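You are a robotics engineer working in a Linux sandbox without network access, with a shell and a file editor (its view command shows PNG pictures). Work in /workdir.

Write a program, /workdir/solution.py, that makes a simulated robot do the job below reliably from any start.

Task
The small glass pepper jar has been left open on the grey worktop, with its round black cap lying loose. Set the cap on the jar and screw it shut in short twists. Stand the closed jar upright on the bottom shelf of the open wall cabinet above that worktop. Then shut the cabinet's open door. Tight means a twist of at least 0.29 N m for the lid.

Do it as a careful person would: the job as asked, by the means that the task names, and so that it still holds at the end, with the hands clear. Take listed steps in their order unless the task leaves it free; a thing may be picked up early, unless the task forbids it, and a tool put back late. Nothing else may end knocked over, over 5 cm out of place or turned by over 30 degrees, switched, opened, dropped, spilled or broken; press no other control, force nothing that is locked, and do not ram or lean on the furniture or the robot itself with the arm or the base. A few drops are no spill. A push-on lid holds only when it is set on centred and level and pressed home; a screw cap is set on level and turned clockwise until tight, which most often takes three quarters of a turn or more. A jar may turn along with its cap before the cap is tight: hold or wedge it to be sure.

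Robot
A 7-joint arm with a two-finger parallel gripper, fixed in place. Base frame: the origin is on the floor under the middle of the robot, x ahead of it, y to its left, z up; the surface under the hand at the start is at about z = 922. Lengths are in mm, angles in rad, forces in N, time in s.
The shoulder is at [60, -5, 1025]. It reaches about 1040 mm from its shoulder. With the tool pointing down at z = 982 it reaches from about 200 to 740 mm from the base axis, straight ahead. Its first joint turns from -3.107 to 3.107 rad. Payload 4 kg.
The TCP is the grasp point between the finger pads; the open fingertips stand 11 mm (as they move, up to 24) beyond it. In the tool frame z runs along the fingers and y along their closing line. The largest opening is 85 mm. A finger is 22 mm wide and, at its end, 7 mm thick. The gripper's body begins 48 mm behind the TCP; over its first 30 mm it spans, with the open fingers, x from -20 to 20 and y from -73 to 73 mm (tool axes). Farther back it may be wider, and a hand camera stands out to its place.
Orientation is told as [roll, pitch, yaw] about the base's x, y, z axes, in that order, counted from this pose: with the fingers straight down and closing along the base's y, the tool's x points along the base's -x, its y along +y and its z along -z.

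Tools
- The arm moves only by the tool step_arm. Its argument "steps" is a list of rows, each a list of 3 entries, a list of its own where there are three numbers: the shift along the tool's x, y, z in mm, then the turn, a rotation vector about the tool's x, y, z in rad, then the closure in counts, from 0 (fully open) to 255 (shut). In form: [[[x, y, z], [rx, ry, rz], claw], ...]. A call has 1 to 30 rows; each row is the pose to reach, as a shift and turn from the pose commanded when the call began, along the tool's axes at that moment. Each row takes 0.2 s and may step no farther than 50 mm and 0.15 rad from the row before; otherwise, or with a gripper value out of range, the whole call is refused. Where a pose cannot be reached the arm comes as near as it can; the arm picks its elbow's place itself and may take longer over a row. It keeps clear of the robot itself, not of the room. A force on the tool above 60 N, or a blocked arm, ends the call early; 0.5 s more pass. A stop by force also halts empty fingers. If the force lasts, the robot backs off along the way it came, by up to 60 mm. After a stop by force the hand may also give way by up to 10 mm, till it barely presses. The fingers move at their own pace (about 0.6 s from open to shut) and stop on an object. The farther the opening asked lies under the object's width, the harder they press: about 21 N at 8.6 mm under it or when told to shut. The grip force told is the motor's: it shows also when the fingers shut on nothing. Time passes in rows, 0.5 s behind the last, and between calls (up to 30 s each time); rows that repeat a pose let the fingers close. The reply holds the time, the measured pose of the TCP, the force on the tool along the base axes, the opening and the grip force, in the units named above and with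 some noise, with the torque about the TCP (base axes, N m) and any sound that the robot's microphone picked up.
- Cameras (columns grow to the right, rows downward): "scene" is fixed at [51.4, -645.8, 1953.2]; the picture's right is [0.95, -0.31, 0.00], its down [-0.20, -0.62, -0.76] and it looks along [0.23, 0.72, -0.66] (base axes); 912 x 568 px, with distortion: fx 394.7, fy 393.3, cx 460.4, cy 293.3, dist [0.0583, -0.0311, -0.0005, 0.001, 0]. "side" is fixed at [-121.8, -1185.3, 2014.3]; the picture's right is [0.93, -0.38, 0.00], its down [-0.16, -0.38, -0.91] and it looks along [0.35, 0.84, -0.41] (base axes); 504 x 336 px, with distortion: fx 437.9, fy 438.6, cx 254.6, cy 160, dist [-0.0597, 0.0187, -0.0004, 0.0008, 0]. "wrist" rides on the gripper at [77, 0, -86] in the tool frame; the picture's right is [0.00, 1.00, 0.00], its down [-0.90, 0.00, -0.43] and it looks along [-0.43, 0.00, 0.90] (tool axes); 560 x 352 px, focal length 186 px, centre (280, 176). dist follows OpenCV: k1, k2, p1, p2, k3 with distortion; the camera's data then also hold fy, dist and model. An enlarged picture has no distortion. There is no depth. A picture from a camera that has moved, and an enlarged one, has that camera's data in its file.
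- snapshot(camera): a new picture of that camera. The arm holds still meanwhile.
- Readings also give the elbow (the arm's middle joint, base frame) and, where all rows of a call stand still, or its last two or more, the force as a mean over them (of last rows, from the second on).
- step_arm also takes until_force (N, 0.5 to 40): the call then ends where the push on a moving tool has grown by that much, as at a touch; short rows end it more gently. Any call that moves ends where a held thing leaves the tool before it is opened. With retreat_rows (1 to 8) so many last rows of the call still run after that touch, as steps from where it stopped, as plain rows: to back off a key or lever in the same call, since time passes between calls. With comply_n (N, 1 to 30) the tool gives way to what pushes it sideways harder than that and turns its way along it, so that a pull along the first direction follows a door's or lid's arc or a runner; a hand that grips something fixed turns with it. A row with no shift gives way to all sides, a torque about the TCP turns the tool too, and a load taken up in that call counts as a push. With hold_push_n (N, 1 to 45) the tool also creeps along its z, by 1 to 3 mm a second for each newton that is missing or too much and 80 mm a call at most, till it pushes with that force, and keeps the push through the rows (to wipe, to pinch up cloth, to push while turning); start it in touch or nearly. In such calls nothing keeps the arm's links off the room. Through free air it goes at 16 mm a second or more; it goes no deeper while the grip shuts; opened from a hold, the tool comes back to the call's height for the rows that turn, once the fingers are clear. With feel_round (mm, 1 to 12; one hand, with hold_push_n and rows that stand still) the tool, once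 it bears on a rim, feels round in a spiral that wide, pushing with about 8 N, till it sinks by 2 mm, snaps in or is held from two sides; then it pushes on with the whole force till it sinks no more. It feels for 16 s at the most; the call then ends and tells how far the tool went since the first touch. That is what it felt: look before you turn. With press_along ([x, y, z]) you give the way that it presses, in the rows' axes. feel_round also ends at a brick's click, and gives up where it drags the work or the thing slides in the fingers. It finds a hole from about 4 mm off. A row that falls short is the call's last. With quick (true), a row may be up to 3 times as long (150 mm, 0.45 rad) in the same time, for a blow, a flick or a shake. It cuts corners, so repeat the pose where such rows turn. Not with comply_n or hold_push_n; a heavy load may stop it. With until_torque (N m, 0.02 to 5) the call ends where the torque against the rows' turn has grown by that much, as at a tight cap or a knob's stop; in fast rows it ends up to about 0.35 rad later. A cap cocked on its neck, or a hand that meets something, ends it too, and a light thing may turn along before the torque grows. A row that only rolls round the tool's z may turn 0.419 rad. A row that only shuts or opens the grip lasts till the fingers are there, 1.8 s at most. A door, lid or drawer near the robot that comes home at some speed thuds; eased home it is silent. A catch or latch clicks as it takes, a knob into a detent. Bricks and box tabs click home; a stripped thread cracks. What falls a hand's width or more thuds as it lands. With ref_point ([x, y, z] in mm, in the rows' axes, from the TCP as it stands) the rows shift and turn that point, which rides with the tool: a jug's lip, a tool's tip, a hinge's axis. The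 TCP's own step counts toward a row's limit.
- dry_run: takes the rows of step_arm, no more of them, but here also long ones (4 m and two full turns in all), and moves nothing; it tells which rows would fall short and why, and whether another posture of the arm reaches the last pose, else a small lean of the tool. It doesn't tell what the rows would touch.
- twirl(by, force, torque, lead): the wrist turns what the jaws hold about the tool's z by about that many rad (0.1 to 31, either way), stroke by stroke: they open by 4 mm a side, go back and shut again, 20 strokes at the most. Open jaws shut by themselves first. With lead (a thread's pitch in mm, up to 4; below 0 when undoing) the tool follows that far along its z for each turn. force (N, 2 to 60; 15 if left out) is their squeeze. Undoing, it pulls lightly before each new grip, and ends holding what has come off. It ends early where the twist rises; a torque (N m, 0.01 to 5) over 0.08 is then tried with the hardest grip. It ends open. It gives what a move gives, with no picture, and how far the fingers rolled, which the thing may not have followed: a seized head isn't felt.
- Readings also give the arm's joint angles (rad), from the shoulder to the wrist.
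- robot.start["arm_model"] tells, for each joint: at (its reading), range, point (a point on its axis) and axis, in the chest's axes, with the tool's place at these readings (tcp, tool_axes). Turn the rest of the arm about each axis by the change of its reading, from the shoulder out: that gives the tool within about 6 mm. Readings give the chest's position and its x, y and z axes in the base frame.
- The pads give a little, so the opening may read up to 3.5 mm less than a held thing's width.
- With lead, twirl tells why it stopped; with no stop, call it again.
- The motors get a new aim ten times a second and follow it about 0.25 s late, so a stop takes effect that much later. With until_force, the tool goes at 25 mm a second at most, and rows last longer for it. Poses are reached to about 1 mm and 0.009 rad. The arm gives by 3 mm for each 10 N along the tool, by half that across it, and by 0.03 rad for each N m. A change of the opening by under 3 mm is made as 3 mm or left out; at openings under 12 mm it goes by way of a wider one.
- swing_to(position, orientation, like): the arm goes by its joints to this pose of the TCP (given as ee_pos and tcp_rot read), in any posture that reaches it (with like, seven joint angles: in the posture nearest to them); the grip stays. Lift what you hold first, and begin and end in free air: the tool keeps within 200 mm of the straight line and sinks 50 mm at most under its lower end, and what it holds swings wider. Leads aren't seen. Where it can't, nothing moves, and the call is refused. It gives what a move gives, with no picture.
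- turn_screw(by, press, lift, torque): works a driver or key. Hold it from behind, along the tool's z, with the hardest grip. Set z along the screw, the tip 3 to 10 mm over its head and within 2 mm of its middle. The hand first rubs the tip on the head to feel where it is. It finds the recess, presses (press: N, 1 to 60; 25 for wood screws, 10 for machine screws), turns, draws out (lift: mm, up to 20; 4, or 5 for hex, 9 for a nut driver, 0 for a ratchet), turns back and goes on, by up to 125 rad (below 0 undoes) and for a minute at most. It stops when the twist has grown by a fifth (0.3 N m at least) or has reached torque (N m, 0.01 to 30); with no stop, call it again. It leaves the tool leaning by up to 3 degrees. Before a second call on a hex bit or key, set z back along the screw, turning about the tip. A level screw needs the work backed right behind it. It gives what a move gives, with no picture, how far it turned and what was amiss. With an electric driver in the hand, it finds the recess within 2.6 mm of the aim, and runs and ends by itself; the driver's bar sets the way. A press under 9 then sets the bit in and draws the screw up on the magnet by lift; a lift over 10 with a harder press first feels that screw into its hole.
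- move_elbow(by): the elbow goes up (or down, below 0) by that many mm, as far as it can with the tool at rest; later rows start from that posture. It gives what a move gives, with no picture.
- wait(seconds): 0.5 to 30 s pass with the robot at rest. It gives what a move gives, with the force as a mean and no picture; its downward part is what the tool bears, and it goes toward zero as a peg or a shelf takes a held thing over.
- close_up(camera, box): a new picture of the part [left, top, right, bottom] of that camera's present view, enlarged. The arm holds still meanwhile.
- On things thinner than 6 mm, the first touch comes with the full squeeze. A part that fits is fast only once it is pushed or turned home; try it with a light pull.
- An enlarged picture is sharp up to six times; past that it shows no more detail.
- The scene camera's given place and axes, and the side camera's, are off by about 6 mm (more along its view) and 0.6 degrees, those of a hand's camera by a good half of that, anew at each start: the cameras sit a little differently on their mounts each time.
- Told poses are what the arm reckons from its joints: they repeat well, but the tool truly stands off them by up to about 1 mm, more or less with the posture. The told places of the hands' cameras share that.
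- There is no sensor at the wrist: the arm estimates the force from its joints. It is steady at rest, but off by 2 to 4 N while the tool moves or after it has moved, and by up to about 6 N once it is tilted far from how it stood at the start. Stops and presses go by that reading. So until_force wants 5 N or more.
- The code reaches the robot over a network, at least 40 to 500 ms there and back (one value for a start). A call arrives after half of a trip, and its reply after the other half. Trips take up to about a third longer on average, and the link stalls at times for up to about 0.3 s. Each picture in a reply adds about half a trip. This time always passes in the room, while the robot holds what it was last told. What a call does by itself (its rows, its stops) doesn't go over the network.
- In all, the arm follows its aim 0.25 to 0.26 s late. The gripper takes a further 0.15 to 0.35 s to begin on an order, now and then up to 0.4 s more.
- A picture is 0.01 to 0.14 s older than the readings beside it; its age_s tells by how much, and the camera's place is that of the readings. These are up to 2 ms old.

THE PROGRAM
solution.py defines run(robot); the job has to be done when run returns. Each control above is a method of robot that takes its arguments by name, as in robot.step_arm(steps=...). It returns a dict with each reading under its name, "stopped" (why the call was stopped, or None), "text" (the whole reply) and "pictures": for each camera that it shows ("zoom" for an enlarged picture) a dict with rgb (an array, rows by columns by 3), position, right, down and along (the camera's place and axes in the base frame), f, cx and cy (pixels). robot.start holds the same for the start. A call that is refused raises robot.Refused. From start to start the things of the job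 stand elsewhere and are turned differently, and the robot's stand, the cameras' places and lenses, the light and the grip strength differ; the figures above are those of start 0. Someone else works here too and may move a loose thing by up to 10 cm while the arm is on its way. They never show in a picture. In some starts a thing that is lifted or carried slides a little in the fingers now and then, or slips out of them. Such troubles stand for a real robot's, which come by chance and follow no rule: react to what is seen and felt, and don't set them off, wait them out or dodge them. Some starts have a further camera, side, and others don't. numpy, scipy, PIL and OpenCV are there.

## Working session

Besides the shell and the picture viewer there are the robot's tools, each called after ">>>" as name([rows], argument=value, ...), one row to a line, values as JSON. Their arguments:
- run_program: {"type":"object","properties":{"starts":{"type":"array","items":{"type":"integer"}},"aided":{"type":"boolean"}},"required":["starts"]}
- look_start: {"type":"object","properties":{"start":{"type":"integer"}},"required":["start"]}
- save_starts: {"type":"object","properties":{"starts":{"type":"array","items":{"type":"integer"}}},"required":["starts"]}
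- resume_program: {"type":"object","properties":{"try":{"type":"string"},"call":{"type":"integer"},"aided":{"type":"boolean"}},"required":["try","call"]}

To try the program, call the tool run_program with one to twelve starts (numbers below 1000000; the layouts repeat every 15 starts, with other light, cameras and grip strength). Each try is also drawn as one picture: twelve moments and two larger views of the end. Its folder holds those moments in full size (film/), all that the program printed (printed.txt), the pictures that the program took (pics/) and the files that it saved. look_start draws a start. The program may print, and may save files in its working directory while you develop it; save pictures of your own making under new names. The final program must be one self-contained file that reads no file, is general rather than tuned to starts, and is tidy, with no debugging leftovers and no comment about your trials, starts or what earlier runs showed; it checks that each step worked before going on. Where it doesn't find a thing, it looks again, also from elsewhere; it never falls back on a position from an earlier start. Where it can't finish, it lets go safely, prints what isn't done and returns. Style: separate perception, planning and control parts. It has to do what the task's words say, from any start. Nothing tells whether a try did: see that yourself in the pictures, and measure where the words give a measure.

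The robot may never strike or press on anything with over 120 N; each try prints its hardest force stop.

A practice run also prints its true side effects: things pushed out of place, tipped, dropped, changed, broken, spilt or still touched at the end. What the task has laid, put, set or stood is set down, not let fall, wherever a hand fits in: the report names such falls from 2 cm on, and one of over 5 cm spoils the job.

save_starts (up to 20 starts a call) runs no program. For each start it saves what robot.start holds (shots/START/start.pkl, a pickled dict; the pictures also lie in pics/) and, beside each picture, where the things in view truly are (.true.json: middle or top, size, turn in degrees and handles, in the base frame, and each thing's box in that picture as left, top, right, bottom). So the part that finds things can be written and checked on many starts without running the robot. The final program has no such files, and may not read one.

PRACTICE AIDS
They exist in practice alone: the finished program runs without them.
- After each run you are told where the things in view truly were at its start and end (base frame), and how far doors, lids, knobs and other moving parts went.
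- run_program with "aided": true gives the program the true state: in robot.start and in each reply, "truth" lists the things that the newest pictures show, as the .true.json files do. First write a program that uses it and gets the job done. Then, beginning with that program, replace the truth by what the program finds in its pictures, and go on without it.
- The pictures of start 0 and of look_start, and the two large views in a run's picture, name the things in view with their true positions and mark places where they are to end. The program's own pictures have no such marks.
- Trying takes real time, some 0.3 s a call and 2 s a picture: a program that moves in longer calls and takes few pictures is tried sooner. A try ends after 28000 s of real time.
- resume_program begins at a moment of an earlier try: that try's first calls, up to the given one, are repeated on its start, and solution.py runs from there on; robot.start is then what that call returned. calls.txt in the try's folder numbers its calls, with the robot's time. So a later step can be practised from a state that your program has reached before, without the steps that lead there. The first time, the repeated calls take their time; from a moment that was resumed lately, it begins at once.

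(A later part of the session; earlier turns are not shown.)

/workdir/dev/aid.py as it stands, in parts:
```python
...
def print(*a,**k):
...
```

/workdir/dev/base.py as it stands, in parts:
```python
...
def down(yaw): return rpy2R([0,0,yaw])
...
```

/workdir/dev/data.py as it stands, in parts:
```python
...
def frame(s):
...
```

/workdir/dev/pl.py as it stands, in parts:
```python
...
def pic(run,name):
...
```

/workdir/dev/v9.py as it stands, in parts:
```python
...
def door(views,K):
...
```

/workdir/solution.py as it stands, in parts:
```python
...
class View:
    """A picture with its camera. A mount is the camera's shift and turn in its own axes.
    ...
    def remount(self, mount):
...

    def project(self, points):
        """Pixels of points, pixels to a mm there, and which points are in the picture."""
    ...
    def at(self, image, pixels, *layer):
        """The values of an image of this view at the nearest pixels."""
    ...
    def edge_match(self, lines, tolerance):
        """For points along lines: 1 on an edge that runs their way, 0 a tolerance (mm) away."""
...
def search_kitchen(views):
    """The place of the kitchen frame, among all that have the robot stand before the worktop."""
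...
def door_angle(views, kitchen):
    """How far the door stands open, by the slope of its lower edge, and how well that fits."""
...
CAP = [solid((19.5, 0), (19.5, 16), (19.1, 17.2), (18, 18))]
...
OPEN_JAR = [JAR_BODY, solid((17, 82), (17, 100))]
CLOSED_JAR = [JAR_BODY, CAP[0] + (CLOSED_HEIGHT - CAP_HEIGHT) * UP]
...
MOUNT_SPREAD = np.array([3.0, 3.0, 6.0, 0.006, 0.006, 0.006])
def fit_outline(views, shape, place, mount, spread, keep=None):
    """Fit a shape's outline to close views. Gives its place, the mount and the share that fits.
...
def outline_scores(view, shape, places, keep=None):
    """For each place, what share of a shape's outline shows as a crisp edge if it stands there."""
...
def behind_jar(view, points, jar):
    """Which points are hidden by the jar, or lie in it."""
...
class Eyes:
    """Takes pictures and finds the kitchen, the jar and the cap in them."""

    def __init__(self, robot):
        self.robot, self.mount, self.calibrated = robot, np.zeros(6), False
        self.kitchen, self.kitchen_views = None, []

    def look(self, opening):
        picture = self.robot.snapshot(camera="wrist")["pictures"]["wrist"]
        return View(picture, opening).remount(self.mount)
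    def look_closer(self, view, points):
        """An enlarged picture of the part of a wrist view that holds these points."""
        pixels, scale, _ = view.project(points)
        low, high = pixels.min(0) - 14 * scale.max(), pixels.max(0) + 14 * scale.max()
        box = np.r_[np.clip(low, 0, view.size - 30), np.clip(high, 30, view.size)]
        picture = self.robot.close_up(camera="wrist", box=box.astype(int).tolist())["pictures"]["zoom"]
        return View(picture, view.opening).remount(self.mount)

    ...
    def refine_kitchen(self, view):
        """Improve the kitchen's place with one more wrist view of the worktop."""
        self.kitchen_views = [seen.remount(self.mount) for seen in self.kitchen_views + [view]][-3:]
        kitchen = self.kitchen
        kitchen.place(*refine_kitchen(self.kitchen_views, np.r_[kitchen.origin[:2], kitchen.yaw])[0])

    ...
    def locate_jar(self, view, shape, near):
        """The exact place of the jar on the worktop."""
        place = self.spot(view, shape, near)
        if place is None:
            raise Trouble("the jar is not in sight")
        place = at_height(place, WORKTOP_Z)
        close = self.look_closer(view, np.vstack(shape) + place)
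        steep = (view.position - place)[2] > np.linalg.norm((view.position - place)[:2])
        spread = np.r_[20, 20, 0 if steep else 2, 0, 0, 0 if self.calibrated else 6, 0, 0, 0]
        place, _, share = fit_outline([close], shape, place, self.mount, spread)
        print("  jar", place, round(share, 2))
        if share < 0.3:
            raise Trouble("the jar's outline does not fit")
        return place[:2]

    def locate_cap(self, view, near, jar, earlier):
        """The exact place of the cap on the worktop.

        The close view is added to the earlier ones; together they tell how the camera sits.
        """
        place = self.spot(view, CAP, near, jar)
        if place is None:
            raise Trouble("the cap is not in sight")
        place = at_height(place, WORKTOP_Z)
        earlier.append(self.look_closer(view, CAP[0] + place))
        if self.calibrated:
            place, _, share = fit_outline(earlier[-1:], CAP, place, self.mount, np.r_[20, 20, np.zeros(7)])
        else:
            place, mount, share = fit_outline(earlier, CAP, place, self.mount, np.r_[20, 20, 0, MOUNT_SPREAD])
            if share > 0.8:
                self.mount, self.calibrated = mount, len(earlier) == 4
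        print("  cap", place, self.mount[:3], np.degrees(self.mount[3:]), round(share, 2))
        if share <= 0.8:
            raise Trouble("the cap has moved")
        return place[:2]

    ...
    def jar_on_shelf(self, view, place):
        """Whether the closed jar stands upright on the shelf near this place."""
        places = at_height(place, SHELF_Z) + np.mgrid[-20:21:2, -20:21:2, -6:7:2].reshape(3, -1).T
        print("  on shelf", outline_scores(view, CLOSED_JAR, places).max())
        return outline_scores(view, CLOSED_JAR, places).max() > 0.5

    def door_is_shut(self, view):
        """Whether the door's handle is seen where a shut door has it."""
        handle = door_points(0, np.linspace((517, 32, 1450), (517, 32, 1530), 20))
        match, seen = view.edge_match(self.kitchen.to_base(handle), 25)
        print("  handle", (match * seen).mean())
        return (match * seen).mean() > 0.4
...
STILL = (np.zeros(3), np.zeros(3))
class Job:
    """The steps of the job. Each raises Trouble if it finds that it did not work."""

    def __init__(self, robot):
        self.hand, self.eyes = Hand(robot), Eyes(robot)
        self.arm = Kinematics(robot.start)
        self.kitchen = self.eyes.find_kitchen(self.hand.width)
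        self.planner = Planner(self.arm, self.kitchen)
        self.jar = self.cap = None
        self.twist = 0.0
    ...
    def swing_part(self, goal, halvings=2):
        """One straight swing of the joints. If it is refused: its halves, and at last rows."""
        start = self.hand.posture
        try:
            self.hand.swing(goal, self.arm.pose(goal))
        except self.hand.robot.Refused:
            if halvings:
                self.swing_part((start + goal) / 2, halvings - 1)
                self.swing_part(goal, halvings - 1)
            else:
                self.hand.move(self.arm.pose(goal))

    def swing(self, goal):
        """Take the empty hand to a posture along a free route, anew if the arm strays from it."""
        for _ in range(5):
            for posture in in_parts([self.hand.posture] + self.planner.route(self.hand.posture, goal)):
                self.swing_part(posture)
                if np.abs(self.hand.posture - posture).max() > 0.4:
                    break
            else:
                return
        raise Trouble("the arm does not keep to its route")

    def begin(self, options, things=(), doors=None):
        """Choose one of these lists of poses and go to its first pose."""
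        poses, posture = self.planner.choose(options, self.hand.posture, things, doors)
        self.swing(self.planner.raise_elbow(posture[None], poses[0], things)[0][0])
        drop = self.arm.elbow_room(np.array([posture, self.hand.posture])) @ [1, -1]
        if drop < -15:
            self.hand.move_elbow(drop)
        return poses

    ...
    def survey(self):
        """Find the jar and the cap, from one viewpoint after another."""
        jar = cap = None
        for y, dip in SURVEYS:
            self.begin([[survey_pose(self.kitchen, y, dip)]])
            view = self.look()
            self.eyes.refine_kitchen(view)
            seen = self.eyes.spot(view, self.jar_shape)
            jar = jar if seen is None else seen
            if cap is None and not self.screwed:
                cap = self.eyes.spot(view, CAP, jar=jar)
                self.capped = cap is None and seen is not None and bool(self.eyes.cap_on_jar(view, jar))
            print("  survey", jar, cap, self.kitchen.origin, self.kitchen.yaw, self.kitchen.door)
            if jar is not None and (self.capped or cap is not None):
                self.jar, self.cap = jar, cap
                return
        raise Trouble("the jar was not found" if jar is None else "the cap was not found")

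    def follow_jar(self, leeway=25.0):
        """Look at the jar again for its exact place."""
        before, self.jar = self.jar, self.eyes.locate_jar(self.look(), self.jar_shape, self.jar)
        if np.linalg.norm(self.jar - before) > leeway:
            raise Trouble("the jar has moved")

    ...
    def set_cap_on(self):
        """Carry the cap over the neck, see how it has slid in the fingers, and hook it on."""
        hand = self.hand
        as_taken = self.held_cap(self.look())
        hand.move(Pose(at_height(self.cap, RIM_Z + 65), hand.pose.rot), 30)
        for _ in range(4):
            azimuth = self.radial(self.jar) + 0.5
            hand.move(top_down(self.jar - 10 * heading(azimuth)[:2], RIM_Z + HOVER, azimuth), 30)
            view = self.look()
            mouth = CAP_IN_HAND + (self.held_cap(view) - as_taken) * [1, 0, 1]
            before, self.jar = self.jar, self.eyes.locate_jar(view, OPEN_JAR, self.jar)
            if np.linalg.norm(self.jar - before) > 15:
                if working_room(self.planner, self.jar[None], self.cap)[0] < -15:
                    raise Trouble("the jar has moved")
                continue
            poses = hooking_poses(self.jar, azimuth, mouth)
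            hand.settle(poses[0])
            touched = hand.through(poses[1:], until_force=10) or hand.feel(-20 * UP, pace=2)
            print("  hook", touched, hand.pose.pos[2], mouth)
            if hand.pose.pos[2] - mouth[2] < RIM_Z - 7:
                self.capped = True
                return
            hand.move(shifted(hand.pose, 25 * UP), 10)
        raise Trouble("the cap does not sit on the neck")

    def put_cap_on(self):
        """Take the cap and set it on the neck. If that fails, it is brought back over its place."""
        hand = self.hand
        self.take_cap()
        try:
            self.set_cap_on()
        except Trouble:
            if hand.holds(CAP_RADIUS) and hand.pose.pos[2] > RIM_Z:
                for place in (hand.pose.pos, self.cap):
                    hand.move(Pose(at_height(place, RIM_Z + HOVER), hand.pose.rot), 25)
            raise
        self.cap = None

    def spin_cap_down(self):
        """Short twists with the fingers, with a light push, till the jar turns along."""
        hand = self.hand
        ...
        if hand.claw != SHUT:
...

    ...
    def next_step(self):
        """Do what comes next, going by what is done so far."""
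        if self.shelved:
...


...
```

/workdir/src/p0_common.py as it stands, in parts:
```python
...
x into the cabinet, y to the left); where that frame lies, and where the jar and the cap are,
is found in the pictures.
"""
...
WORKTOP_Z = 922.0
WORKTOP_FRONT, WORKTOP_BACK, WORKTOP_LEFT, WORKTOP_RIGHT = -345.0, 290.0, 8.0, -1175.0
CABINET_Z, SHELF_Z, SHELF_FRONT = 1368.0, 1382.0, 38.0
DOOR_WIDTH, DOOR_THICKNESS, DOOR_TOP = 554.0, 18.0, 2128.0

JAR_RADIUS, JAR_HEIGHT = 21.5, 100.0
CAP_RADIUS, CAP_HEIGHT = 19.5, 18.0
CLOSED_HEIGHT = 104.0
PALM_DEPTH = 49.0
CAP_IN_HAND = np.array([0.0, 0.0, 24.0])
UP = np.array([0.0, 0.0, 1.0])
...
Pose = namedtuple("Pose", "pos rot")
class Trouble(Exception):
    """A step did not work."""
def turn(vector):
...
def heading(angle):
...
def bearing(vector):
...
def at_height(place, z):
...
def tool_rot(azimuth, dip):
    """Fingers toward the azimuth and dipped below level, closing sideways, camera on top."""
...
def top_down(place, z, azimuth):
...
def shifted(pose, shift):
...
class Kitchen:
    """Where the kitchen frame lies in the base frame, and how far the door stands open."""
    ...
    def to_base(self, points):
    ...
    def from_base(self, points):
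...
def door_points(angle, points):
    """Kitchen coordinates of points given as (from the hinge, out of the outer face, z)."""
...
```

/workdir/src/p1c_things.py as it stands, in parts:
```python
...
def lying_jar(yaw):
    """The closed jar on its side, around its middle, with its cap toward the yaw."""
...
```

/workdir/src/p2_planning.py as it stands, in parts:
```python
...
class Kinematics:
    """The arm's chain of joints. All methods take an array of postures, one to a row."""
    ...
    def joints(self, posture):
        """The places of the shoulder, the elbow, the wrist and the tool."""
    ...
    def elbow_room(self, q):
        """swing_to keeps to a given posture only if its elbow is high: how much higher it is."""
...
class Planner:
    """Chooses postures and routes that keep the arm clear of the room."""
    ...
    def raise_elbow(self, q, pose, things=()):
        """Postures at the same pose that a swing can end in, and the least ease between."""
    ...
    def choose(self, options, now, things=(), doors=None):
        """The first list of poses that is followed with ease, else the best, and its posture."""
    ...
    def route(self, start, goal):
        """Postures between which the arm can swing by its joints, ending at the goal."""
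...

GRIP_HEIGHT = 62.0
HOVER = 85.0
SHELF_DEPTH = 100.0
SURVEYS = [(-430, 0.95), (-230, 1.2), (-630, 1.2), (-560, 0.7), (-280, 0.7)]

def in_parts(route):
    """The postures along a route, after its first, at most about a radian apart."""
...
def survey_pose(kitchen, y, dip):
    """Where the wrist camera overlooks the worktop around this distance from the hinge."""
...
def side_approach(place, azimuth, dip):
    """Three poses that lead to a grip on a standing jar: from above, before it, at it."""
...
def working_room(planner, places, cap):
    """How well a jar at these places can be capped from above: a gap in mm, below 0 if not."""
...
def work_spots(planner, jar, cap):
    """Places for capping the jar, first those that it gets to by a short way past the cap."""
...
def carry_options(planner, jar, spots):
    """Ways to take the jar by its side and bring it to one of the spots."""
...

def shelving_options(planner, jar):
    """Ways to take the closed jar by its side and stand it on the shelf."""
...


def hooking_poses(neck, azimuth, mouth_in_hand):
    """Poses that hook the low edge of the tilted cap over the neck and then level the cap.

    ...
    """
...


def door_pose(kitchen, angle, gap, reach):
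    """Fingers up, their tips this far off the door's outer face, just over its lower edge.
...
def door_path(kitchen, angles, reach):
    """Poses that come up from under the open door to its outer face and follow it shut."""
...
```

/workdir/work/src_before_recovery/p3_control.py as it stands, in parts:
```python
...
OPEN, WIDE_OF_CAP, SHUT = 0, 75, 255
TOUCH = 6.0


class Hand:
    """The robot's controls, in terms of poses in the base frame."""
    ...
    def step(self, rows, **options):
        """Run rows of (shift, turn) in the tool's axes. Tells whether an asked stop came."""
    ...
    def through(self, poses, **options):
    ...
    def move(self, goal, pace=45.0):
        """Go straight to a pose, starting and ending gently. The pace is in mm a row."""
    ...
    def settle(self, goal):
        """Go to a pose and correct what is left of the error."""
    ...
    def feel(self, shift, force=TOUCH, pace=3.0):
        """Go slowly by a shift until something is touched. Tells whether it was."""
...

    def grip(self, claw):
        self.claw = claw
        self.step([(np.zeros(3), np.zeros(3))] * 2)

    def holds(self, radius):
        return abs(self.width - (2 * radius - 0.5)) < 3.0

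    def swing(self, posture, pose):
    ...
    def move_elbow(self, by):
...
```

```bash
cd /workdir && cat > src/p1d_eyes.py <<'E'


class Eyes:
    """Takes pictures and finds the kitchen, the jar and the cap in them."""

    def __init__(self, robot):
        self.robot, self.mount, self.calibrated = robot, np.zeros(6), False
        self.fixed_cameras = [name for name in robot.start["pictures"] if name != "wrist"]
        self.kitchen, self.kitchen_views = None, []

    def look(self, opening):
        picture = self.robot.snapshot(camera="wrist")["pictures"]["wrist"]
        return View(picture, opening).remount(self.mount)

    def look_closer(self, view, points):
        """An enlarged picture of the part of a wrist view that holds these points."""
        pixels, scale, _ = view.project(points)
        low, high = pixels.min(0) - 14 * scale.max(), pixels.max(0) + 14 * scale.max()
        box = np.r_[np.clip(low, 0, view.size - 30), np.clip(high, 30, view.size)]
        reply = self.robot.close_up(camera="wrist", box=box.astype(int).tolist())
        return View(reply["pictures"]["zoom"], view.opening).remount(self.mount)

    def look_from_afar(self):
        return [View(self.robot.snapshot(camera=name)["pictures"][name])
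                for name in self.fixed_cameras]

    # ---- the kitchen

    def find_kitchen(self, view, joints):
        """The kitchen's place and its door's angle, or None."""
        fixed = self.look_from_afar()
        place, score = search_kitchen(fixed + [view])
        print("  kitchen", place, score)
        if score < 45:
            return None
        self.kitchen, self.kitchen_views = Kitchen(*place), [view]
        self.kitchen.door = door_angle(fixed, self.kitchen, joints)
        return self.kitchen

    def refine_kitchen(self, view):
        """Improve the kitchen's place with one more wrist view of the worktop."""
        kitchen = self.kitchen
        self.kitchen_views = [seen.remount(self.mount) for seen in self.kitchen_views[-2:] + [view]]
        place, _ = refine_kitchen(self.kitchen_views, np.r_[kitchen.origin[:2], kitchen.yaw])
        kitchen.place(*place)

    def refine_door(self, joints):
        self.kitchen.door = door_angle(self.look_from_afar(), self.kitchen, joints)
        print("  door", np.degrees(self.kitchen.door))

    def door_is_shut(self, view):
        """Whether the door's handle is seen where a shut door has it."""
        handle = door_points(0, np.linspace((517, 32, 1450), (517, 32, 1530), 20))
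        match, seen = view.edge_match(self.kitchen.to_base(handle), 25)
        print("  handle", (match * seen).mean())
        return (match * seen).mean() > 0.4

    # ---- things on the worktop

    def worktop(self, step):
        grid = np.mgrid[WORKTOP_FRONT + 10:WORKTOP_BACK - 10:step, -1000:-10:step, 0:1]
        return self.kitchen.to_base(grid.reshape(3, -1).T + WORKTOP_Z * UP)

    def spot(self, view, shape, near=None, jar=None):
        """Where a shape stands on the worktop, or None, and how well it fits.

        It is first sought near a given place, and never where the jar hides the worktop.
        """
        places = self.worktop(2)
        if jar is not None:
            places = places[~behind_jar(view, places + CAP_HEIGHT / 2 * UP, jar)]
        areas = [places]
        if near is not None:
            areas.insert(0, places[np.linalg.norm(places[:, :2] - near, axis=1) < 40])
        for places in areas:
            scores = outline_scores(view, shape, places)
            print("    spot", len(shape), scores.max(initial=0).round(2))
            if scores.max(initial=0) > (0.75 if shape is CAP else 0.62):
                return places[np.argmax(scores), :2], scores.max()
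        return None, 0.0

    def spot_lying_jar(self, view, to_beat=0.0, near=None):
        """The place of the closed jar on its side and the yaw of its cap, or None."""
        def best(view, places, yaws):
            scores = np.array([outline_scores(view, lying_jar(yaw), places) for yaw in yaws])
            row, column = np.unravel_index(np.argmax(scores), scores.shape)
            return places[column], yaws[row], scores.max()

        places = self.worktop(3)
        if near is not None:
            places = places[np.linalg.norm(places[:, :2] - near, axis=1) < 40]
        place, yaw, score = best(view, places, np.arange(0, np.pi, np.pi / 18))
        print("  lying", place, yaw, round(score, 2), to_beat)
        if score < max(to_beat, 0.6):
            return None
        close = self.look_closer(view, np.vstack(lying_jar(yaw)) + place)
        yaws = yaw + np.add.outer([0, np.pi], np.linspace(-0.12, 0.12, 7)).ravel()
        grid = np.mgrid[-8:8.1:0.8, -8:8.1:0.8, 0:1].reshape(3, -1).T
        place, yaw, score = best(close, place + grid, yaws)
        ends = place + JAR_RADIUS * UP + np.outer([43, -43], heading(yaw))
        print("  lying", place, yaw, round(score, 2), close.at(close.rgb, close.project(ends)[0]))
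        return place[:2], yaw

    def locate_jar(self, view, shape, near):
        """The exact place of the jar on the worktop."""
        place, _ = self.spot(view, shape, near)
        if place is None:
            raise Trouble("the jar is not in sight")
        place = at_height(place, WORKTOP_Z)
        close = self.look_closer(view, np.vstack(shape) + place)
        steep = (view.position - place)[2] > np.linalg.norm((view.position - place)[:2])
        spread = np.r_[20, 20, 0 if steep else 2, 0, 0, 0 if self.calibrated else 6, 0, 0, 0]
        place, _, share = fit_outline([close], shape, place, self.mount, spread)
        print("  jar", place, round(share, 2))
        if share < 0.3:
            raise Trouble("the jar's outline does not fit")
        return place[:2]

    def locate_cap(self, view, near, jar, earlier):
        """The exact place of the cap on the worktop.

        The close view is added to the earlier ones; together they tell how the camera sits.
        """
        place, _ = self.spot(view, CAP, near, jar)
        if place is None:
            raise Trouble("the cap is not in sight")
        place = at_height(place, WORKTOP_Z)
        earlier.append(self.look_closer(view, CAP[0] + place))
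        views = earlier[-1:] if self.calibrated else earlier
        spread = np.r_[20, 20, 0, np.zeros(6) if self.calibrated else MOUNT_SPREAD]
        place, mount, share = fit_outline(views, CAP, place, self.mount, spread)
        print("  cap", place, mount[:3], np.degrees(mount[3:]), round(share, 2))
        if share < 0.8:
            raise Trouble("the cap's outline does not fit")
        self.mount, self.calibrated = mount, self.calibrated or len(views) == 4
        return place[:2]

    # ---- things elsewhere

    def cap_on_jar(self, view, jar):
        """Whether the cap is on top of the jar."""
        grid = np.mgrid[-8:9, -8:9, CLOSED_HEIGHT - CAP_HEIGHT:JAR_HEIGHT + 3:2].reshape(3, -1).T
        return outline_scores(view, CAP, at_height(jar, WORKTOP_Z) + grid).max() > 0.75

    def cap_in_hand(self, view, tool):
        """Where the mouth of the held cap is, in the tool's axes."""
        def between_fingers(points):
            return np.abs(points @ tool.rot[:, 1]) < 15

        place = tool.pos + tool.rot @ CAP_IN_HAND
        close = self.look_closer(view, CAP[0] + place)
        close.opening = None
        places = place + np.mgrid[-14:14.1:0.5, 0:1, -14:14.1:0.5].reshape(3, -1).T @ tool.rot.T
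        scores = outline_scores(close, CAP, places, between_fingers)
        best = np.argmax(scores - 0.005 * np.linalg.norm(places - place, axis=1))
        place, _, share = fit_outline([close], CAP, places[best], self.mount,
                                      np.r_[2, 2, 2, np.zeros(6)], between_fingers)
        print("  held", tool.rot.T @ (place - tool.pos), scores[best].round(2), round(share, 2))
        return tool.rot.T @ (place - tool.pos)

    def jar_on_shelf(self, view):
        """Whether the closed jar stands upright on the shelf, clear of the door."""
        grid = np.mgrid[-50:41:2, -30:31:2, -6:7:2].reshape(3, -1).T
        scores = outline_scores(view, CLOSED_JAR, self.kitchen.to_base(SHELF_PLACE + grid))
        print("  on shelf", scores.max(), grid[np.argmax(scores)])
        return scores.max() > 0.55


E
python3 - <<'E'
def sub(f,a,b):
    s=open(f).read(); assert s.count(a)==1,(f,a,s.count(a)); open(f,'w').write(s.replace(a,b))
sub('src/p0_common.py','''CABINET_Z, SHELF_Z, SHELF_FRONT = 1368.0, 1382.0, 38.0
''','''CABINET_Z, SHELF_Z = 1368.0, 1382.0
SHELF_PLACE = np.array([100.0, -290.0, SHELF_Z])
''')
sub('src/p2_planning.py','SHELF_DEPTH = 100.0\n','')
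sub('src/p2_planning.py','''GRIP_HEIGHT = 62.0
HOVER = 85.0
''','''GRIP_HEIGHT = 62.0
HOVER = 85.0
RIM_Z = WORKTOP_Z + JAR_HEIGHT
''')
s=open('src/p2_planning.py').read()
a=s.index('def shelving_options'); b=s.index('def hooking_poses')
s=s[:a]+'''def righting_options(planner, jar, yaw):
    """Ways to take the lying jar from above, turn it upright and stand it on the worktop."""
    dip = 0.25
    rot = tool_rot(yaw, np.pi / 2 + dip)
    grip = Pose(at_height(jar, WORKTOP_Z + 27) + (GRIP_HEIGHT - CLOSED_HEIGHT / 2) * heading(yaw), rot)
    above = shifted(grip, 130 * UP)
    for spot in work_spots(planner, jar, None)[:12:4]:
        for aside in (0, -0.5, 0.5):
            azimuth = bearing(spot - planner.arm.shoulder[:2]) + aside
            short = bearing(heading(azimuth - yaw))
            for spin in [short] + [short - 2 * np.pi * np.sign(short)] * (abs(short) > 1.5):
                turned = [top_down(spot, above.pos[2], yaw + share * spin) for share in (0.3, 0.65, 1)]
                leave = side_approach(spot, azimuth, dip)[::-1]
                yield [above, grip, above, *turned, shifted(leave[0], 25 * UP), *leave]


def shelf_poses(kitchen, dip):
    """Three poses that bring the jar to its place on the shelf: before it, over it, at it."""
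    stand = Pose(kitchen.to_base(SHELF_PLACE + GRIP_HEIGHT * UP), tool_rot(kitchen.yaw, dip))
    over = shifted(stand, 25 * UP)
    return [shifted(over, -170 * heading(kitchen.yaw)), over, stand]


def shelving_options(planner, jar):
    """Ways to take the closed jar by its side and stand it on the shelf."""
    for aside in (0, 0.3, -0.3, 0.6, -0.6, 0.8, -0.8):
        for dip in (0.2, 0.15):
            approach = side_approach(jar, bearing(jar - planner.arm.shoulder[:2]) + aside, dip)
            yield approach + [shifted(approach[-1], 60 * UP)] + shelf_poses(planner.kitchen, dip)


'''+s[b:]
s=s.rstrip('\n')+'''


def way_out(kitchen, pose):
    """Poses that take the empty hand from its work to where the arm can swing."""
    inside = kitchen.from_base(pose.pos)
    if pose.rot[2, 2] > 0.5:
        return [shifted(pose, 60 * pose.rot[:, 0] - 20 * UP)]
    if inside[2] > CABINET_Z and inside[0] > -90:
        return [shifted(pose, (-90 - inside[0]) * heading(kitchen.yaw) + 10 * UP)]
    if inside[2] < RIM_Z + HOVER - 5:
        back = shifted(pose, -75 * pose.rot[:, 2] + 10 * UP)
        return [back, shifted(back, max(RIM_Z + HOVER - back.pos[2], 0) * UP)]
    return []


'''
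open('src/p2_planning.py','w').write(s)

sub('src/p3_control.py','TOUCH = 6.0\n','TOUCH = 6.0\nSTILL = (np.zeros(3), np.zeros(3))\n')
sub('src/p3_control.py','''    def grip(self, claw):
        self.claw = claw
        self.step([(np.zeros(3), np.zeros(3))] * 2)

    def holds(self, radius):
        return abs(self.width - (2 * radius - 0.5)) < 3.0
''','''    def set_down(self, depth):
        """Lower what is held, by this much at most, till it bears twice at one height. Let go."""
        lowest, touched_at = self.pose.pos[2] - depth, np.inf
        while touched_at - self.pose.pos[2] > 2 or touched_at == np.inf:
            touched_at = self.pose.pos[2] if touched_at < np.inf else 1e6
            if not self.feel((lowest - self.pose.pos[2]) * UP, pace=2):
                raise Trouble("what is held found nothing to stand on")
        self.grip(OPEN)

    def grip(self, claw):
        self.claw = claw
        self.step([STILL] * 2)

    def holds(self, radius, leeway=3.0):
        """Whether the fingers are shut on a thing of this radius."""
        def fits():
            return self.claw == SHUT and abs(self.width - (2 * radius - 0.5)) < leeway

        if fits() and self.reading["grip_force"] < 8:
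            self.step([STILL])
        return fits()
''')
s=open('src/p3_control.py').read()
a=s.index('    def set_down'); b=s.index('    def grip')
s=s[:a]+'''    def set_down(self, depth):
        """Lower what is held, by this much at most, till it bears twice at one height. Let go."""
        lowest, touches = self.pose.pos[2] - depth, [np.inf]
        while len(touches) < 3 or touches[-2] - touches[-1] > 2:
            if not self.feel((lowest - self.pose.pos[2]) * UP, pace=2):
                raise Trouble("what is held found nothing to stand on")
            touches.append(self.pose.pos[2])
        self.grip(OPEN)

'''+s[b:]
open('src/p3_control.py','w').write(s.rstrip('\n')+'\n')
E
cat > src/p4_job.py <<'E'


TIGHT = 0.29
TORQUE_DRIFT = 0.05
HOLD_DOWN = 55.0
PALM_Z = WORKTOP_Z + CLOSED_HEIGHT - PALM_DEPTH


class Stage(IntEnum):
    """How far the job has come."""
    OPEN, CAPPED, SCREWED, TIGHTENED, AT_SHELF, SHELVED, DONE = range(7)


class Job:
    """The steps of the job. Each raises Trouble if it finds that it did not work."""

    def __init__(self, robot):
        self.hand, self.eyes, self.arm = Hand(robot), Eyes(robot), Kinematics(robot.start)
        self.kitchen = self.planner = None
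        self.jar = self.cap = self.lying_yaw = None
        self.stage, self.tight, self.upset = Stage.OPEN, False, False
        self.way_back = []

    # ---- getting about

    def look(self):
        return self.eyes.look(self.hand.width)

    def radial(self, place):
        return bearing(place - self.arm.shoulder[:2])

    def swing_part(self, goal, halvings=2):
        """One straight swing of the joints. If it is refused: its halves, and at last rows."""
        start = self.hand.posture
        try:
            self.hand.swing(goal, self.arm.pose(goal))
        except self.hand.robot.Refused:
            if halvings:
                self.swing_part((start + goal) / 2, halvings - 1)
                self.swing_part(goal, halvings - 1)
            else:
                self.hand.move(self.arm.pose(goal))

    def swing(self, goal):
        """Take the empty hand to a posture along a free route, anew if the arm strays from it."""
        for _ in range(5):
            start = self.hand.posture
            for posture in in_parts([start] + self.planner.route(start, goal)):
                self.swing_part(posture)
                if np.abs(self.hand.posture - posture).max() > 0.4:
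                    break
            else:
                return
        raise Trouble("the arm does not keep to its route")

    def begin(self, options, things=(), doors=None):
        """Choose one of these lists of poses and go to its first pose."""
        poses, posture = self.planner.choose(options, self.hand.posture, things, doors)
        self.swing(self.planner.raise_elbow(posture[None], poses[0], things)[0][0])
        drop = self.arm.elbow_room(np.array([posture, self.hand.posture])) @ [1, -1]
        if drop < -15:
            self.hand.move_elbow(drop)
        return poses

    def grasp(self, radius):
        self.hand.grip(SHUT)
        self.way_back = []
        if not self.hand.holds(radius):
            raise Trouble("the fingers have missed their hold")

    def carry(self, goal, radius, pace=30):
        """Move what is held, see that it is still there, and note the way back."""
        self.hand.move(goal, pace)
        if not self.hand.holds(radius):
            raise Trouble("what was held has slipped")
        self.way_back.append(goal)

    def withdraw(self):
        """Put back what is still held, let go, and back out to where the arm can swing."""
        hand = self.hand
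        if hand.holds((CAP_RADIUS + JAR_RADIUS) / 2, leeway=5.0):
            while self.way_back:
                hand.move(self.way_back.pop(), 25)
            hand.set_down(hand.pose.pos[2] - WORKTOP_Z - 12)
        hand.grip(OPEN)
        for pose in way_out(self.kitchen, hand.pose) if self.kitchen else ():
            hand.move(pose, 25)
        self.upset = False

    # ---- finding things

    @property
    def jar_shape(self):
        return OPEN_JAR if self.stage == Stage.OPEN else CLOSED_JAR

    def find_kitchen(self):
        """Find the worktop and the cabinet, if need be with the hand's camera turned."""
        hand, first = self.hand, self.hand.pose
        for spin in (0, 0.9, -0.9):
            hand.move(Pose(first.pos, turn(spin * UP) @ first.rot))
            self.kitchen = self.eyes.find_kitchen(self.look(), self.arm.joints(hand.posture))
            if self.kitchen:
                self.planner = Planner(self.arm, self.kitchen)
                return
        raise Trouble("the worktop and the cabinet were not found")

    def survey(self):
        """Find the jar and the loose cap, from one viewpoint after another."""
        jar = cap = None
        for y, dip in SURVEYS:
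            self.begin([[survey_pose(self.kitchen, y, dip)]])
            view = self.look()
            self.eyes.refine_kitchen(view)
            if self.stage == Stage.OPEN:
                self.eyes.refine_door(self.arm.joints(self.hand.posture))
            seen, score = self.eyes.spot(view, self.jar_shape)
            if self.stage != Stage.OPEN:
                seen, self.lying_yaw = self.eyes.spot_lying_jar(view, score) or (seen, None)
            jar = jar if seen is None else seen
            if cap is None and self.stage < Stage.SCREWED:
                cap, _ = self.eyes.spot(view, CAP, jar=jar)
                if cap is not None:
                    self.stage = Stage.OPEN
                elif seen is not None and self.eyes.cap_on_jar(view, jar):
                    self.stage = Stage.CAPPED
            print("  survey", jar, cap, self.kitchen.origin, self.kitchen.yaw, self.stage)
            if jar is not None and (cap is not None or self.stage != Stage.OPEN):
                self.jar, self.cap = jar, cap
                return
        raise Trouble("the jar was not found" if jar is None else "the cap was not found")

    def follow_jar(self):
        """Look at the jar again for its exact place."""
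        before, self.jar = self.jar, self.eyes.locate_jar(self.look(), self.jar_shape, self.jar)
        if np.linalg.norm(self.jar - before) > 25:
            raise Trouble("the jar has moved")

    # ---- the jar on the worktop

    def take_jar(self, approach):
        """Close in on the standing jar, looking before each move, and grip it by its side."""
        hand = self.hand
        seen, _ = self.eyes.spot(self.look(), self.jar_shape, self.jar)
        if seen is not None and np.linalg.norm(seen - self.jar) > 25:
            raise Trouble("the jar has moved")
        hand.move(approach[1])
        self.follow_jar()
        hand.move(Pose(at_height(self.jar, approach[2].pos[2]), approach[2].rot), 20)
        self.grasp(JAR_RADIUS)

    def leave_jar(self, depth, retreat):
        """Stand the held jar on the worktop and take the hand away."""
        self.hand.set_down(depth)
        self.jar = self.hand.pose.pos[:2]
        for pose in retreat:
            self.hand.move(pose, 25)

    def bring_jar(self):
        """Move the jar, just over the worktop, to where the arm can work on it from above."""
        things = [] if self.cap is None else [(self.cap, CAP_RADIUS, CAP_HEIGHT)]
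        spots = work_spots(self.planner, self.jar, self.cap)
        poses = self.begin(carry_options(self.planner, self.jar, spots), things)
        self.take_jar(poses[:3])
        self.carry(shifted(self.hand.pose, 7 * UP), JAR_RADIUS, 5)
        self.carry(shifted(poses[3], 7 * UP), JAR_RADIUS, 20)
        self.leave_jar(25, poses[4:])

    def stand_jar_up(self):
        """Take the closed jar that has fallen over, and stand it on the worktop."""
        for _ in range(3):
            poses = self.begin(righting_options(self.planner, self.jar, self.lying_yaw))
            seen = self.eyes.spot_lying_jar(self.look(), near=self.jar)
            if seen is None:
                raise Trouble("the lying jar is not in sight")
            shift, spin = seen[0] - self.jar, bearing(heading(seen[1] - self.lying_yaw))
            self.jar, self.lying_yaw = seen
            if np.linalg.norm(shift) < 15 and abs(spin) < 0.2:
                break
        else:
            raise Trouble("the lying jar does not keep still")
        self.hand.move(Pose(poses[1].pos + at_height(shift, 0), turn(spin * UP) @ poses[1].rot), 15)
        self.grasp(JAR_RADIUS)
        for pose in poses[2:-3]:
            self.carry(pose, JAR_RADIUS)
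        self.leave_jar(45, poses[-2:])
        self.jar = self.lying_yaw = None

    # ---- the cap

    def take_cap(self):
        """Look at the cap from several sides on the way down to it, and grip it."""
        hand = self.hand
        top, grip = WORKTOP_Z + CAP_HEIGHT, WORKTOP_Z + CAP_IN_HAND[2]
        options = [[top_down(self.cap, z, self.radial(self.cap) + aside)
                    for z in (top + HOVER + 30, grip)] for aside in (0, 0.7, -0.7, 1.4, -1.4)]
        poses = self.begin(options, [(self.jar, JAR_RADIUS, JAR_HEIGHT)])
        azimuth, views = bearing(poses[0].rot[:, 0]), []
        calibration = [] if self.eyes.calibrated else [(HOVER, 1.5), (HOVER, -1.5)]
        for height, aside in [(HOVER + 30, 0), *calibration, (45, 0)]:
            hand.move(top_down(self.cap, top + height, azimuth + aside))
            before, self.cap = self.cap, self.eyes.locate_cap(self.look(), self.cap, self.jar, views)
            if np.linalg.norm(self.cap - before) > 20:
                raise Trouble("the cap has moved")
        hand.claw = WIDE_OF_CAP
        hand.settle(top_down(self.cap, grip, azimuth))
        self.grasp(CAP_RADIUS)

    def set_cap_on(self):
        """Carry the cap over the neck, see how it has slid in the fingers, and hook it on."""
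        hand = self.hand
        as_taken = self.eyes.cap_in_hand(self.look(), hand.pose)
        self.carry(Pose(at_height(self.cap, RIM_Z + 65), hand.pose.rot), CAP_RADIUS)
        for _ in range(4):
            azimuth = self.radial(self.jar) + 0.5
            over = top_down(self.jar - 10 * heading(azimuth)[:2], RIM_Z + HOVER, azimuth)
            self.carry(over, CAP_RADIUS)
            view = self.look()
            slide = (self.eyes.cap_in_hand(view, hand.pose) - as_taken) * [1, 0, 1]
            mouth = CAP_IN_HAND + slide * (np.linalg.norm(slide) > 2.5)
            before, self.jar = self.jar, self.eyes.locate_jar(view, OPEN_JAR, self.jar)
            if np.linalg.norm(self.jar - before) > 15:
                if working_room(self.planner, self.jar[None], self.cap)[0] < -15:
                    raise Trouble("the jar has moved")
                continue
            poses = hooking_poses(self.jar, azimuth, mouth)
            hand.settle(poses[0])
            touched = hand.through(poses[1:], until_force=10) or hand.feel(-20 * UP, pace=2)
            print("  hook", touched, hand.pose.pos[2], mouth)
            if touched and hand.holds(CAP_RADIUS) and hand.pose.pos[2] - mouth[2] < RIM_Z - 7:
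                self.stage, self.cap, self.way_back = Stage.CAPPED, None, []
                return
            hand.move(shifted(hand.pose, 25 * UP), 10)
        raise Trouble("the cap does not sit on the neck")

    def spin_cap_down(self):
        """Short twists with the fingers, with a light push, till the jar turns along."""
        hand = self.hand
        if hand.claw != SHUT:
            azimuth = self.radial(self.jar) + 0.55
            self.begin([[top_down(self.jar, z, azimuth) for z in (RIM_Z + HOVER, RIM_Z)]])
            self.follow_jar()
        azimuth = self.radial(self.jar) + 0.55
        for _ in range(5):
            if hand.claw != SHUT:
                hand.claw = WIDE_OF_CAP
                hand.settle(top_down(self.jar, WORKTOP_Z + CLOSED_HEIGHT + 7, azimuth))
                self.grasp(CAP_RADIUS)
            twist = [(np.zeros(3), [0, 0, 0.14 * k]) for k in range(1, 9)]
            hand.step([STILL] * 2 + twist, hold_push_n=10)
            hand.grip(WIDE_OF_CAP)
        hand.claw, self.stage = OPEN, Stage.SCREWED
        hand.move(top_down(self.jar, RIM_Z + HOVER, azimuth))

    def palm_twist(self, spin, count):
        """Turn the hand in small steps, level and with a steady push straight down."""
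        hand = self.hand
        for _ in range(count):
            rot = hand.pose.rot
            shift = 0.06 * rot.T @ at_height(hand.force, 0)
            shift[2] += np.clip(0.3 * (HOLD_DOWN - hand.force[2]), -3, 3.5)
            hand.step([(shift, 0.7 * rot.T @ np.cross(rot[:, 2], -UP) + [0, 0, spin])])

    def press_palm(self, azimuth):
        """Lay the palm on the cap and press the jar to the worktop, so that it is held there."""
        hand = self.hand
        hand.move(top_down(self.jar, RIM_Z + HOVER, azimuth))
        self.follow_jar()
        hand.move(top_down(self.jar, PALM_Z + 25, azimuth), 25)
        hand.settle(top_down(self.jar, PALM_Z + 7, azimuth))
        touched = hand.feel(-14 * UP)
        self.palm_twist(0, 9 * touched)
        print("  palm at", hand.pose.pos[2], hand.force)
        if not touched or abs(hand.pose.pos[2] - PALM_Z) > 6:
            self.stage = Stage.CAPPED
            raise Trouble("the cap is not down on the jar")

    def lift_palm(self):
        hand = self.hand
        hand.step([([0, 0, -9.0 * k], np.zeros(3)) for k in range(1, 7)])
        hand.move(Pose(at_height(self.jar, RIM_Z + HOVER), hand.pose.rot))

    def tighten_cap(self):
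        """Twist with the palm till the jar slips, then see that the cap bears the asked twist."""
        azimuth = self.radial(self.jar) + 0.5
        self.begin([[top_down(self.jar, z, azimuth) for z in (RIM_Z + HOVER, PALM_Z)]])
        for _ in range(4):
            self.press_palm(azimuth)
            self.palm_twist(0.08, 11)
            self.lift_palm()
            self.press_palm(azimuth)
            self.tight = self.hand.step([(np.zeros(3), [0, 0, 0.015 * k]) for k in range(1, 13)],
                                        until_torque=TIGHT + TORQUE_DRIFT)
            print("  proof", self.tight, np.degrees(azimuth - bearing(self.hand.pose.rot[:, 0])))
            self.lift_palm()
            if self.tight:
                break
        self.stage = Stage.TIGHTENED

    # ---- the cabinet

    def shelve_jar(self):
        hand = self.hand
        poses = self.begin(shelving_options(self.planner, self.jar))
        self.take_jar(poses[:3])
        lifted, before, over, _ = poses[3:]
        self.carry(lifted, JAR_RADIUS)
        self.carry(before, JAR_RADIUS)
        print("  at shelf", self.look() is None)
        self.stage = Stage.AT_SHELF
        self.carry(over, JAR_RADIUS)
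        hand.set_down(45)
        hand.move(shifted(hand.pose, -90 * heading(self.kitchen.yaw)), 25)
        if self.eyes.jar_on_shelf(self.look()):
            self.stage = Stage.SHELVED
        self.withdraw()

    def look_on_shelf(self):
        """See whether the jar stands on the shelf. If not, it is sought on the worktop again."""
        for dip in (0.2, 0.0):
            self.begin([shelf_poses(self.kitchen, dip)[:1]])
            if self.eyes.jar_on_shelf(self.look()):
                self.stage = Stage.SHELVED
                return
        self.stage = Stage.TIGHTENED
        raise Trouble("the jar does not stand on the shelf")

    def shut_door(self):
        """Push the door round with the shut fingers, and press it home till its catch clicks."""
        hand, kitchen = self.hand, self.kitchen
        self.planner.worktop_empty = True
        self.eyes.refine_door(self.arm.joints(hand.posture))
        angles = list(np.linspace(kitchen.door, 0, 10))
        reaches = (390, 340, 290)
        options = [door_path(kitchen, angles, reach) for reach in reaches]
        hand.grip(SHUT)
        poses = self.begin(options, doors=angles[:1] * 2 + angles)
        reach = reaches[[option is poses for option in options].index(True)]
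        clicks = hand.clicks
        hand.move(poses[1], 30)
        hand.move(door_pose(kitchen, angles[0], 20, reach), 15)
        for part in np.split(np.linspace(kitchen.door, 0.06, 72), 3):
            hand.through([door_pose(kitchen, angle, 0, reach) for angle in part])
            kitchen.door = part[-1]
        for force in (10, 20, 40):
            touched = hand.feel(45 * heading(kitchen.yaw), force, 2)
            ajar = (poses[-1].pos - hand.pose.pos) @ heading(kitchen.yaw)
            print("  door", touched, ajar, hand.clicks)
            if touched and hand.clicks > clicks:
                break
        hand.move(door_pose(kitchen, 0, 90, reach))
        seen_shut = self.eyes.door_is_shut(self.look())
        if not touched or not (hand.clicks > clicks or (seen_shut and ajar < 10)):
            raise Trouble("the door is not shut")
        self.stage = Stage.DONE

    # ---- the order of things

    def next_step(self):
        """Do what comes next, going by what is done so far."""
        if self.upset:
            self.withdraw()
        elif self.kitchen is None:
            self.find_kitchen()
        elif self.stage == Stage.SHELVED:
            self.shut_door()
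        elif self.stage == Stage.AT_SHELF:
            self.look_on_shelf()
        elif self.jar is None:
            self.survey()
        elif self.lying_yaw is not None:
            self.stand_jar_up()
        elif working_room(self.planner, self.jar[None], self.cap)[0] < -15 * (self.cap is None):
            self.bring_jar()
        elif self.stage == Stage.TIGHTENED:
            self.shelve_jar()
        elif self.stage == Stage.SCREWED:
            self.tighten_cap()
        elif self.stage == Stage.CAPPED:
            self.spin_cap_down()
        else:
            self.take_cap()
            self.set_cap_on()

    def undone(self):
        """What is left of the job, in words."""
        parts = [(self.stage >= Stage.CAPPED, "the cap is not on the jar"),
                 (self.tight, f"the cap has not been felt to bear {TIGHT} N m"),
                 (self.stage >= Stage.SHELVED, "the jar is not on the shelf"),
                 (self.stage == Stage.DONE, "the door is not shut")]
        return [words for done, words in parts if not done]


def run(robot):
    job, troubles = Job(robot), 0
    for _ in range(80):
        if job.stage == Stage.DONE or (troubles >= 10 and not job.upset) or troubles >= 14:
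            break
        try:
            job.next_step()
        except (Trouble, robot.Refused) as trouble:
            print("Trouble:", trouble)
            job.upset, job.jar, troubles = True, None, troubles + 1
    undone = job.undone()
    print("Not done: " + "; ".join(undone) + "." if undone else "The job is done.")
E
cat > dev/mk.sh <<'E'
cd /workdir
case $1 in
dev) cat src/p[0-9]*.py dev/aid.py $2 > solution.py;;
final) cat src/p[0-9]*.py | grep -v '^ *print("  ' > solution.py;;
esac
python3 -c "import solution"; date
E
bash dev/mk.sh dev; awk 'length>100{print FILENAME": "FNR": "length}' src/*.py; python3 -m pyflakes solution.py 2>&1 | head
cat > dev/w3.py <<'E'
from pl import *
class R: start={'pictures':{}}
e=Eyes(R()); e.kitchen=Kitchen(672,292,0)
e.look_closer=lambda v,p: v
for n in ('231','234','239'):
    v=View(pic('030_start107',n+'_wrist'),85); t=time.time(); print(e.spot(v,CLOSED_JAR)); print(e.spot_lying_jar(v),time.time()-t)
import re
for run in ('030_start109','030_start111'):
    e.kitchen=Kitchen(*data.frame(int(run[-3:])%15))
    for f in sorted(glob.glob(f'/workdir/runs/{run}/pics/*_wrist.png'))[-8:-5]:
        v=View(pic(run,f.split('/')[-1][:-4]),85); print(f,v.position,e.spot(v,CLOSED_JAR)); print(e.spot_lying_jar(v))
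E
python3 dev/w3.py
```

```text
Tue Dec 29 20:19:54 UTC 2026
src/p1b_kitchen.py: 44: 101
src/p1c_things.py: 6: 103
src/p1c_things.py: 50: 115
src/p1c_things.py: 81: 103
src/p1c_things.py: 99: 104
src/p2_planning.py: 149: 101
src/p2_planning.py: 193: 103
src/p2_planning.py: 231: 101
src/p2_planning.py: 344: 103
src/p2_planning.py: 351: 103
src/p3_control.py: 36: 102
src/p4_job.py: 201: 101
python3.13: No module named pyflakes
    spot 2 0.54
(None, 0.0)
  lying [ 475. -210.  922.] 2.0943951023931953 0.81 0.0
  lying [ 474.2 -209.2  922. ] 2.1743951023931953 0.85 [[112 105  96]
 [252 252 246]]
(array([ 474.2, -209.2]), np.float64(2.1743951023931953)) 16.65988516807556
    spot 2 0.65
(array([ 465., -170.]), np.float64(0.6491045279606572))
  lying [ 469. -198.  922.] 2.0943951023931953 0.85 0.0
  lying [ 473.8 -205.2  922. ] 2.1343951023931953 0.88 [[ 52  52  47]
 [251 251 247]]
(array([ 473.8, -205.2]), np.float64(2.1343951023931953)) 11.023573637008667
    spot 2 0.44
(None, 0.0)
  lying [439. 276. 922.] 0.17453292519943295 0.69 0.0
  lying [435.8 284.  922. ] 3.436125578789226 0.72 [[192 183 165]
 [225 214 193]]
(array([435.8, 284. ]), np.float64(3.436125578789226)) 14.889700889587402
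    spot 2 0.6
/workdir/runs/030_start109/pics/224_wrist.png [ 475.4 -298.5 1136.2] (None, 0.0)
  lying [ 593.6  -247.14  922.  ] 0.0 0.52 0.0
None
    spot 2 0.83
/workdir/runs/030_start109/pics/235_wrist.png [ 251.7 -314.8 1314.1] (array([ 540.56, -300.18]), np.float64(0.8323251797940353))
  lying [ 580.87 -298.05  922.  ] 0.0 0.8 0.0
  lying [ 580.07 -297.25  922.  ] 0.04000000000000001 0.85 [[ 50  47  41]
 [182 176 156]]
(array([ 580.07, -297.25]), np.float64(0.04000000000000001))
    spot 2 0.89
/workdir/runs/030_start109/pics/242_wrist.png [ 399.1 -302.3 1100.7] (array([ 543.39, -297.35]), np.float64(0.8906883647917739))
  lying [ 631.78 -289.57  922.  ] 0.3490658503988659 0.59 0.0
None
    spot 2 0.87
/workdir/runs/030_start111/pics/163_wrist.png [ 392.2 -288.8 1097.1] (array([ 542., -276.]), np.float64(0.8673004058126699))
  lying [ 935. -750.  922.] 1.5707963267948966 0.8 0.0
  lying [ 934.2 -752.4  922. ] 4.79238898038469 0.83 [[120 108  89]
 [111 102  86]]
(array([ 934.2, -752.4]), np.float64(4.79238898038469))
    spot 2 0.82
/workdir/runs/030_start111/pics/176_wrist.png [ 454.7 -234.3 1314.8] (array([ 548., -272.]), np.float64(0.8225157533785233))
  lying [ 935. -747.  922.] 1.5707963267948966 0.61 0.0
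  lying [ 937.4 -750.2  922. ] 4.71238898038469 0.62 [[134 119  97]
 [ 84  77  65]]
(array([ 937.4, -750.2]), np.float64(4.71238898038469))
    spot 2 0.9
/workdir/runs/030_start111/pics/182_wrist.png [ 397.5 -287.9 1097. ] (array([ 544., -272.]), np.float64(0.9036259263030008))
  lying [ 938. -753.  922.] 1.5707963267948966 0.82 0.0
  lying [ 936.4 -753.   922. ] 4.75238898038469 0.82 [[120 109  92]
 [100  92  78]]
(array([ 936.4, -753. ]), np.float64(4.75238898038469))
```

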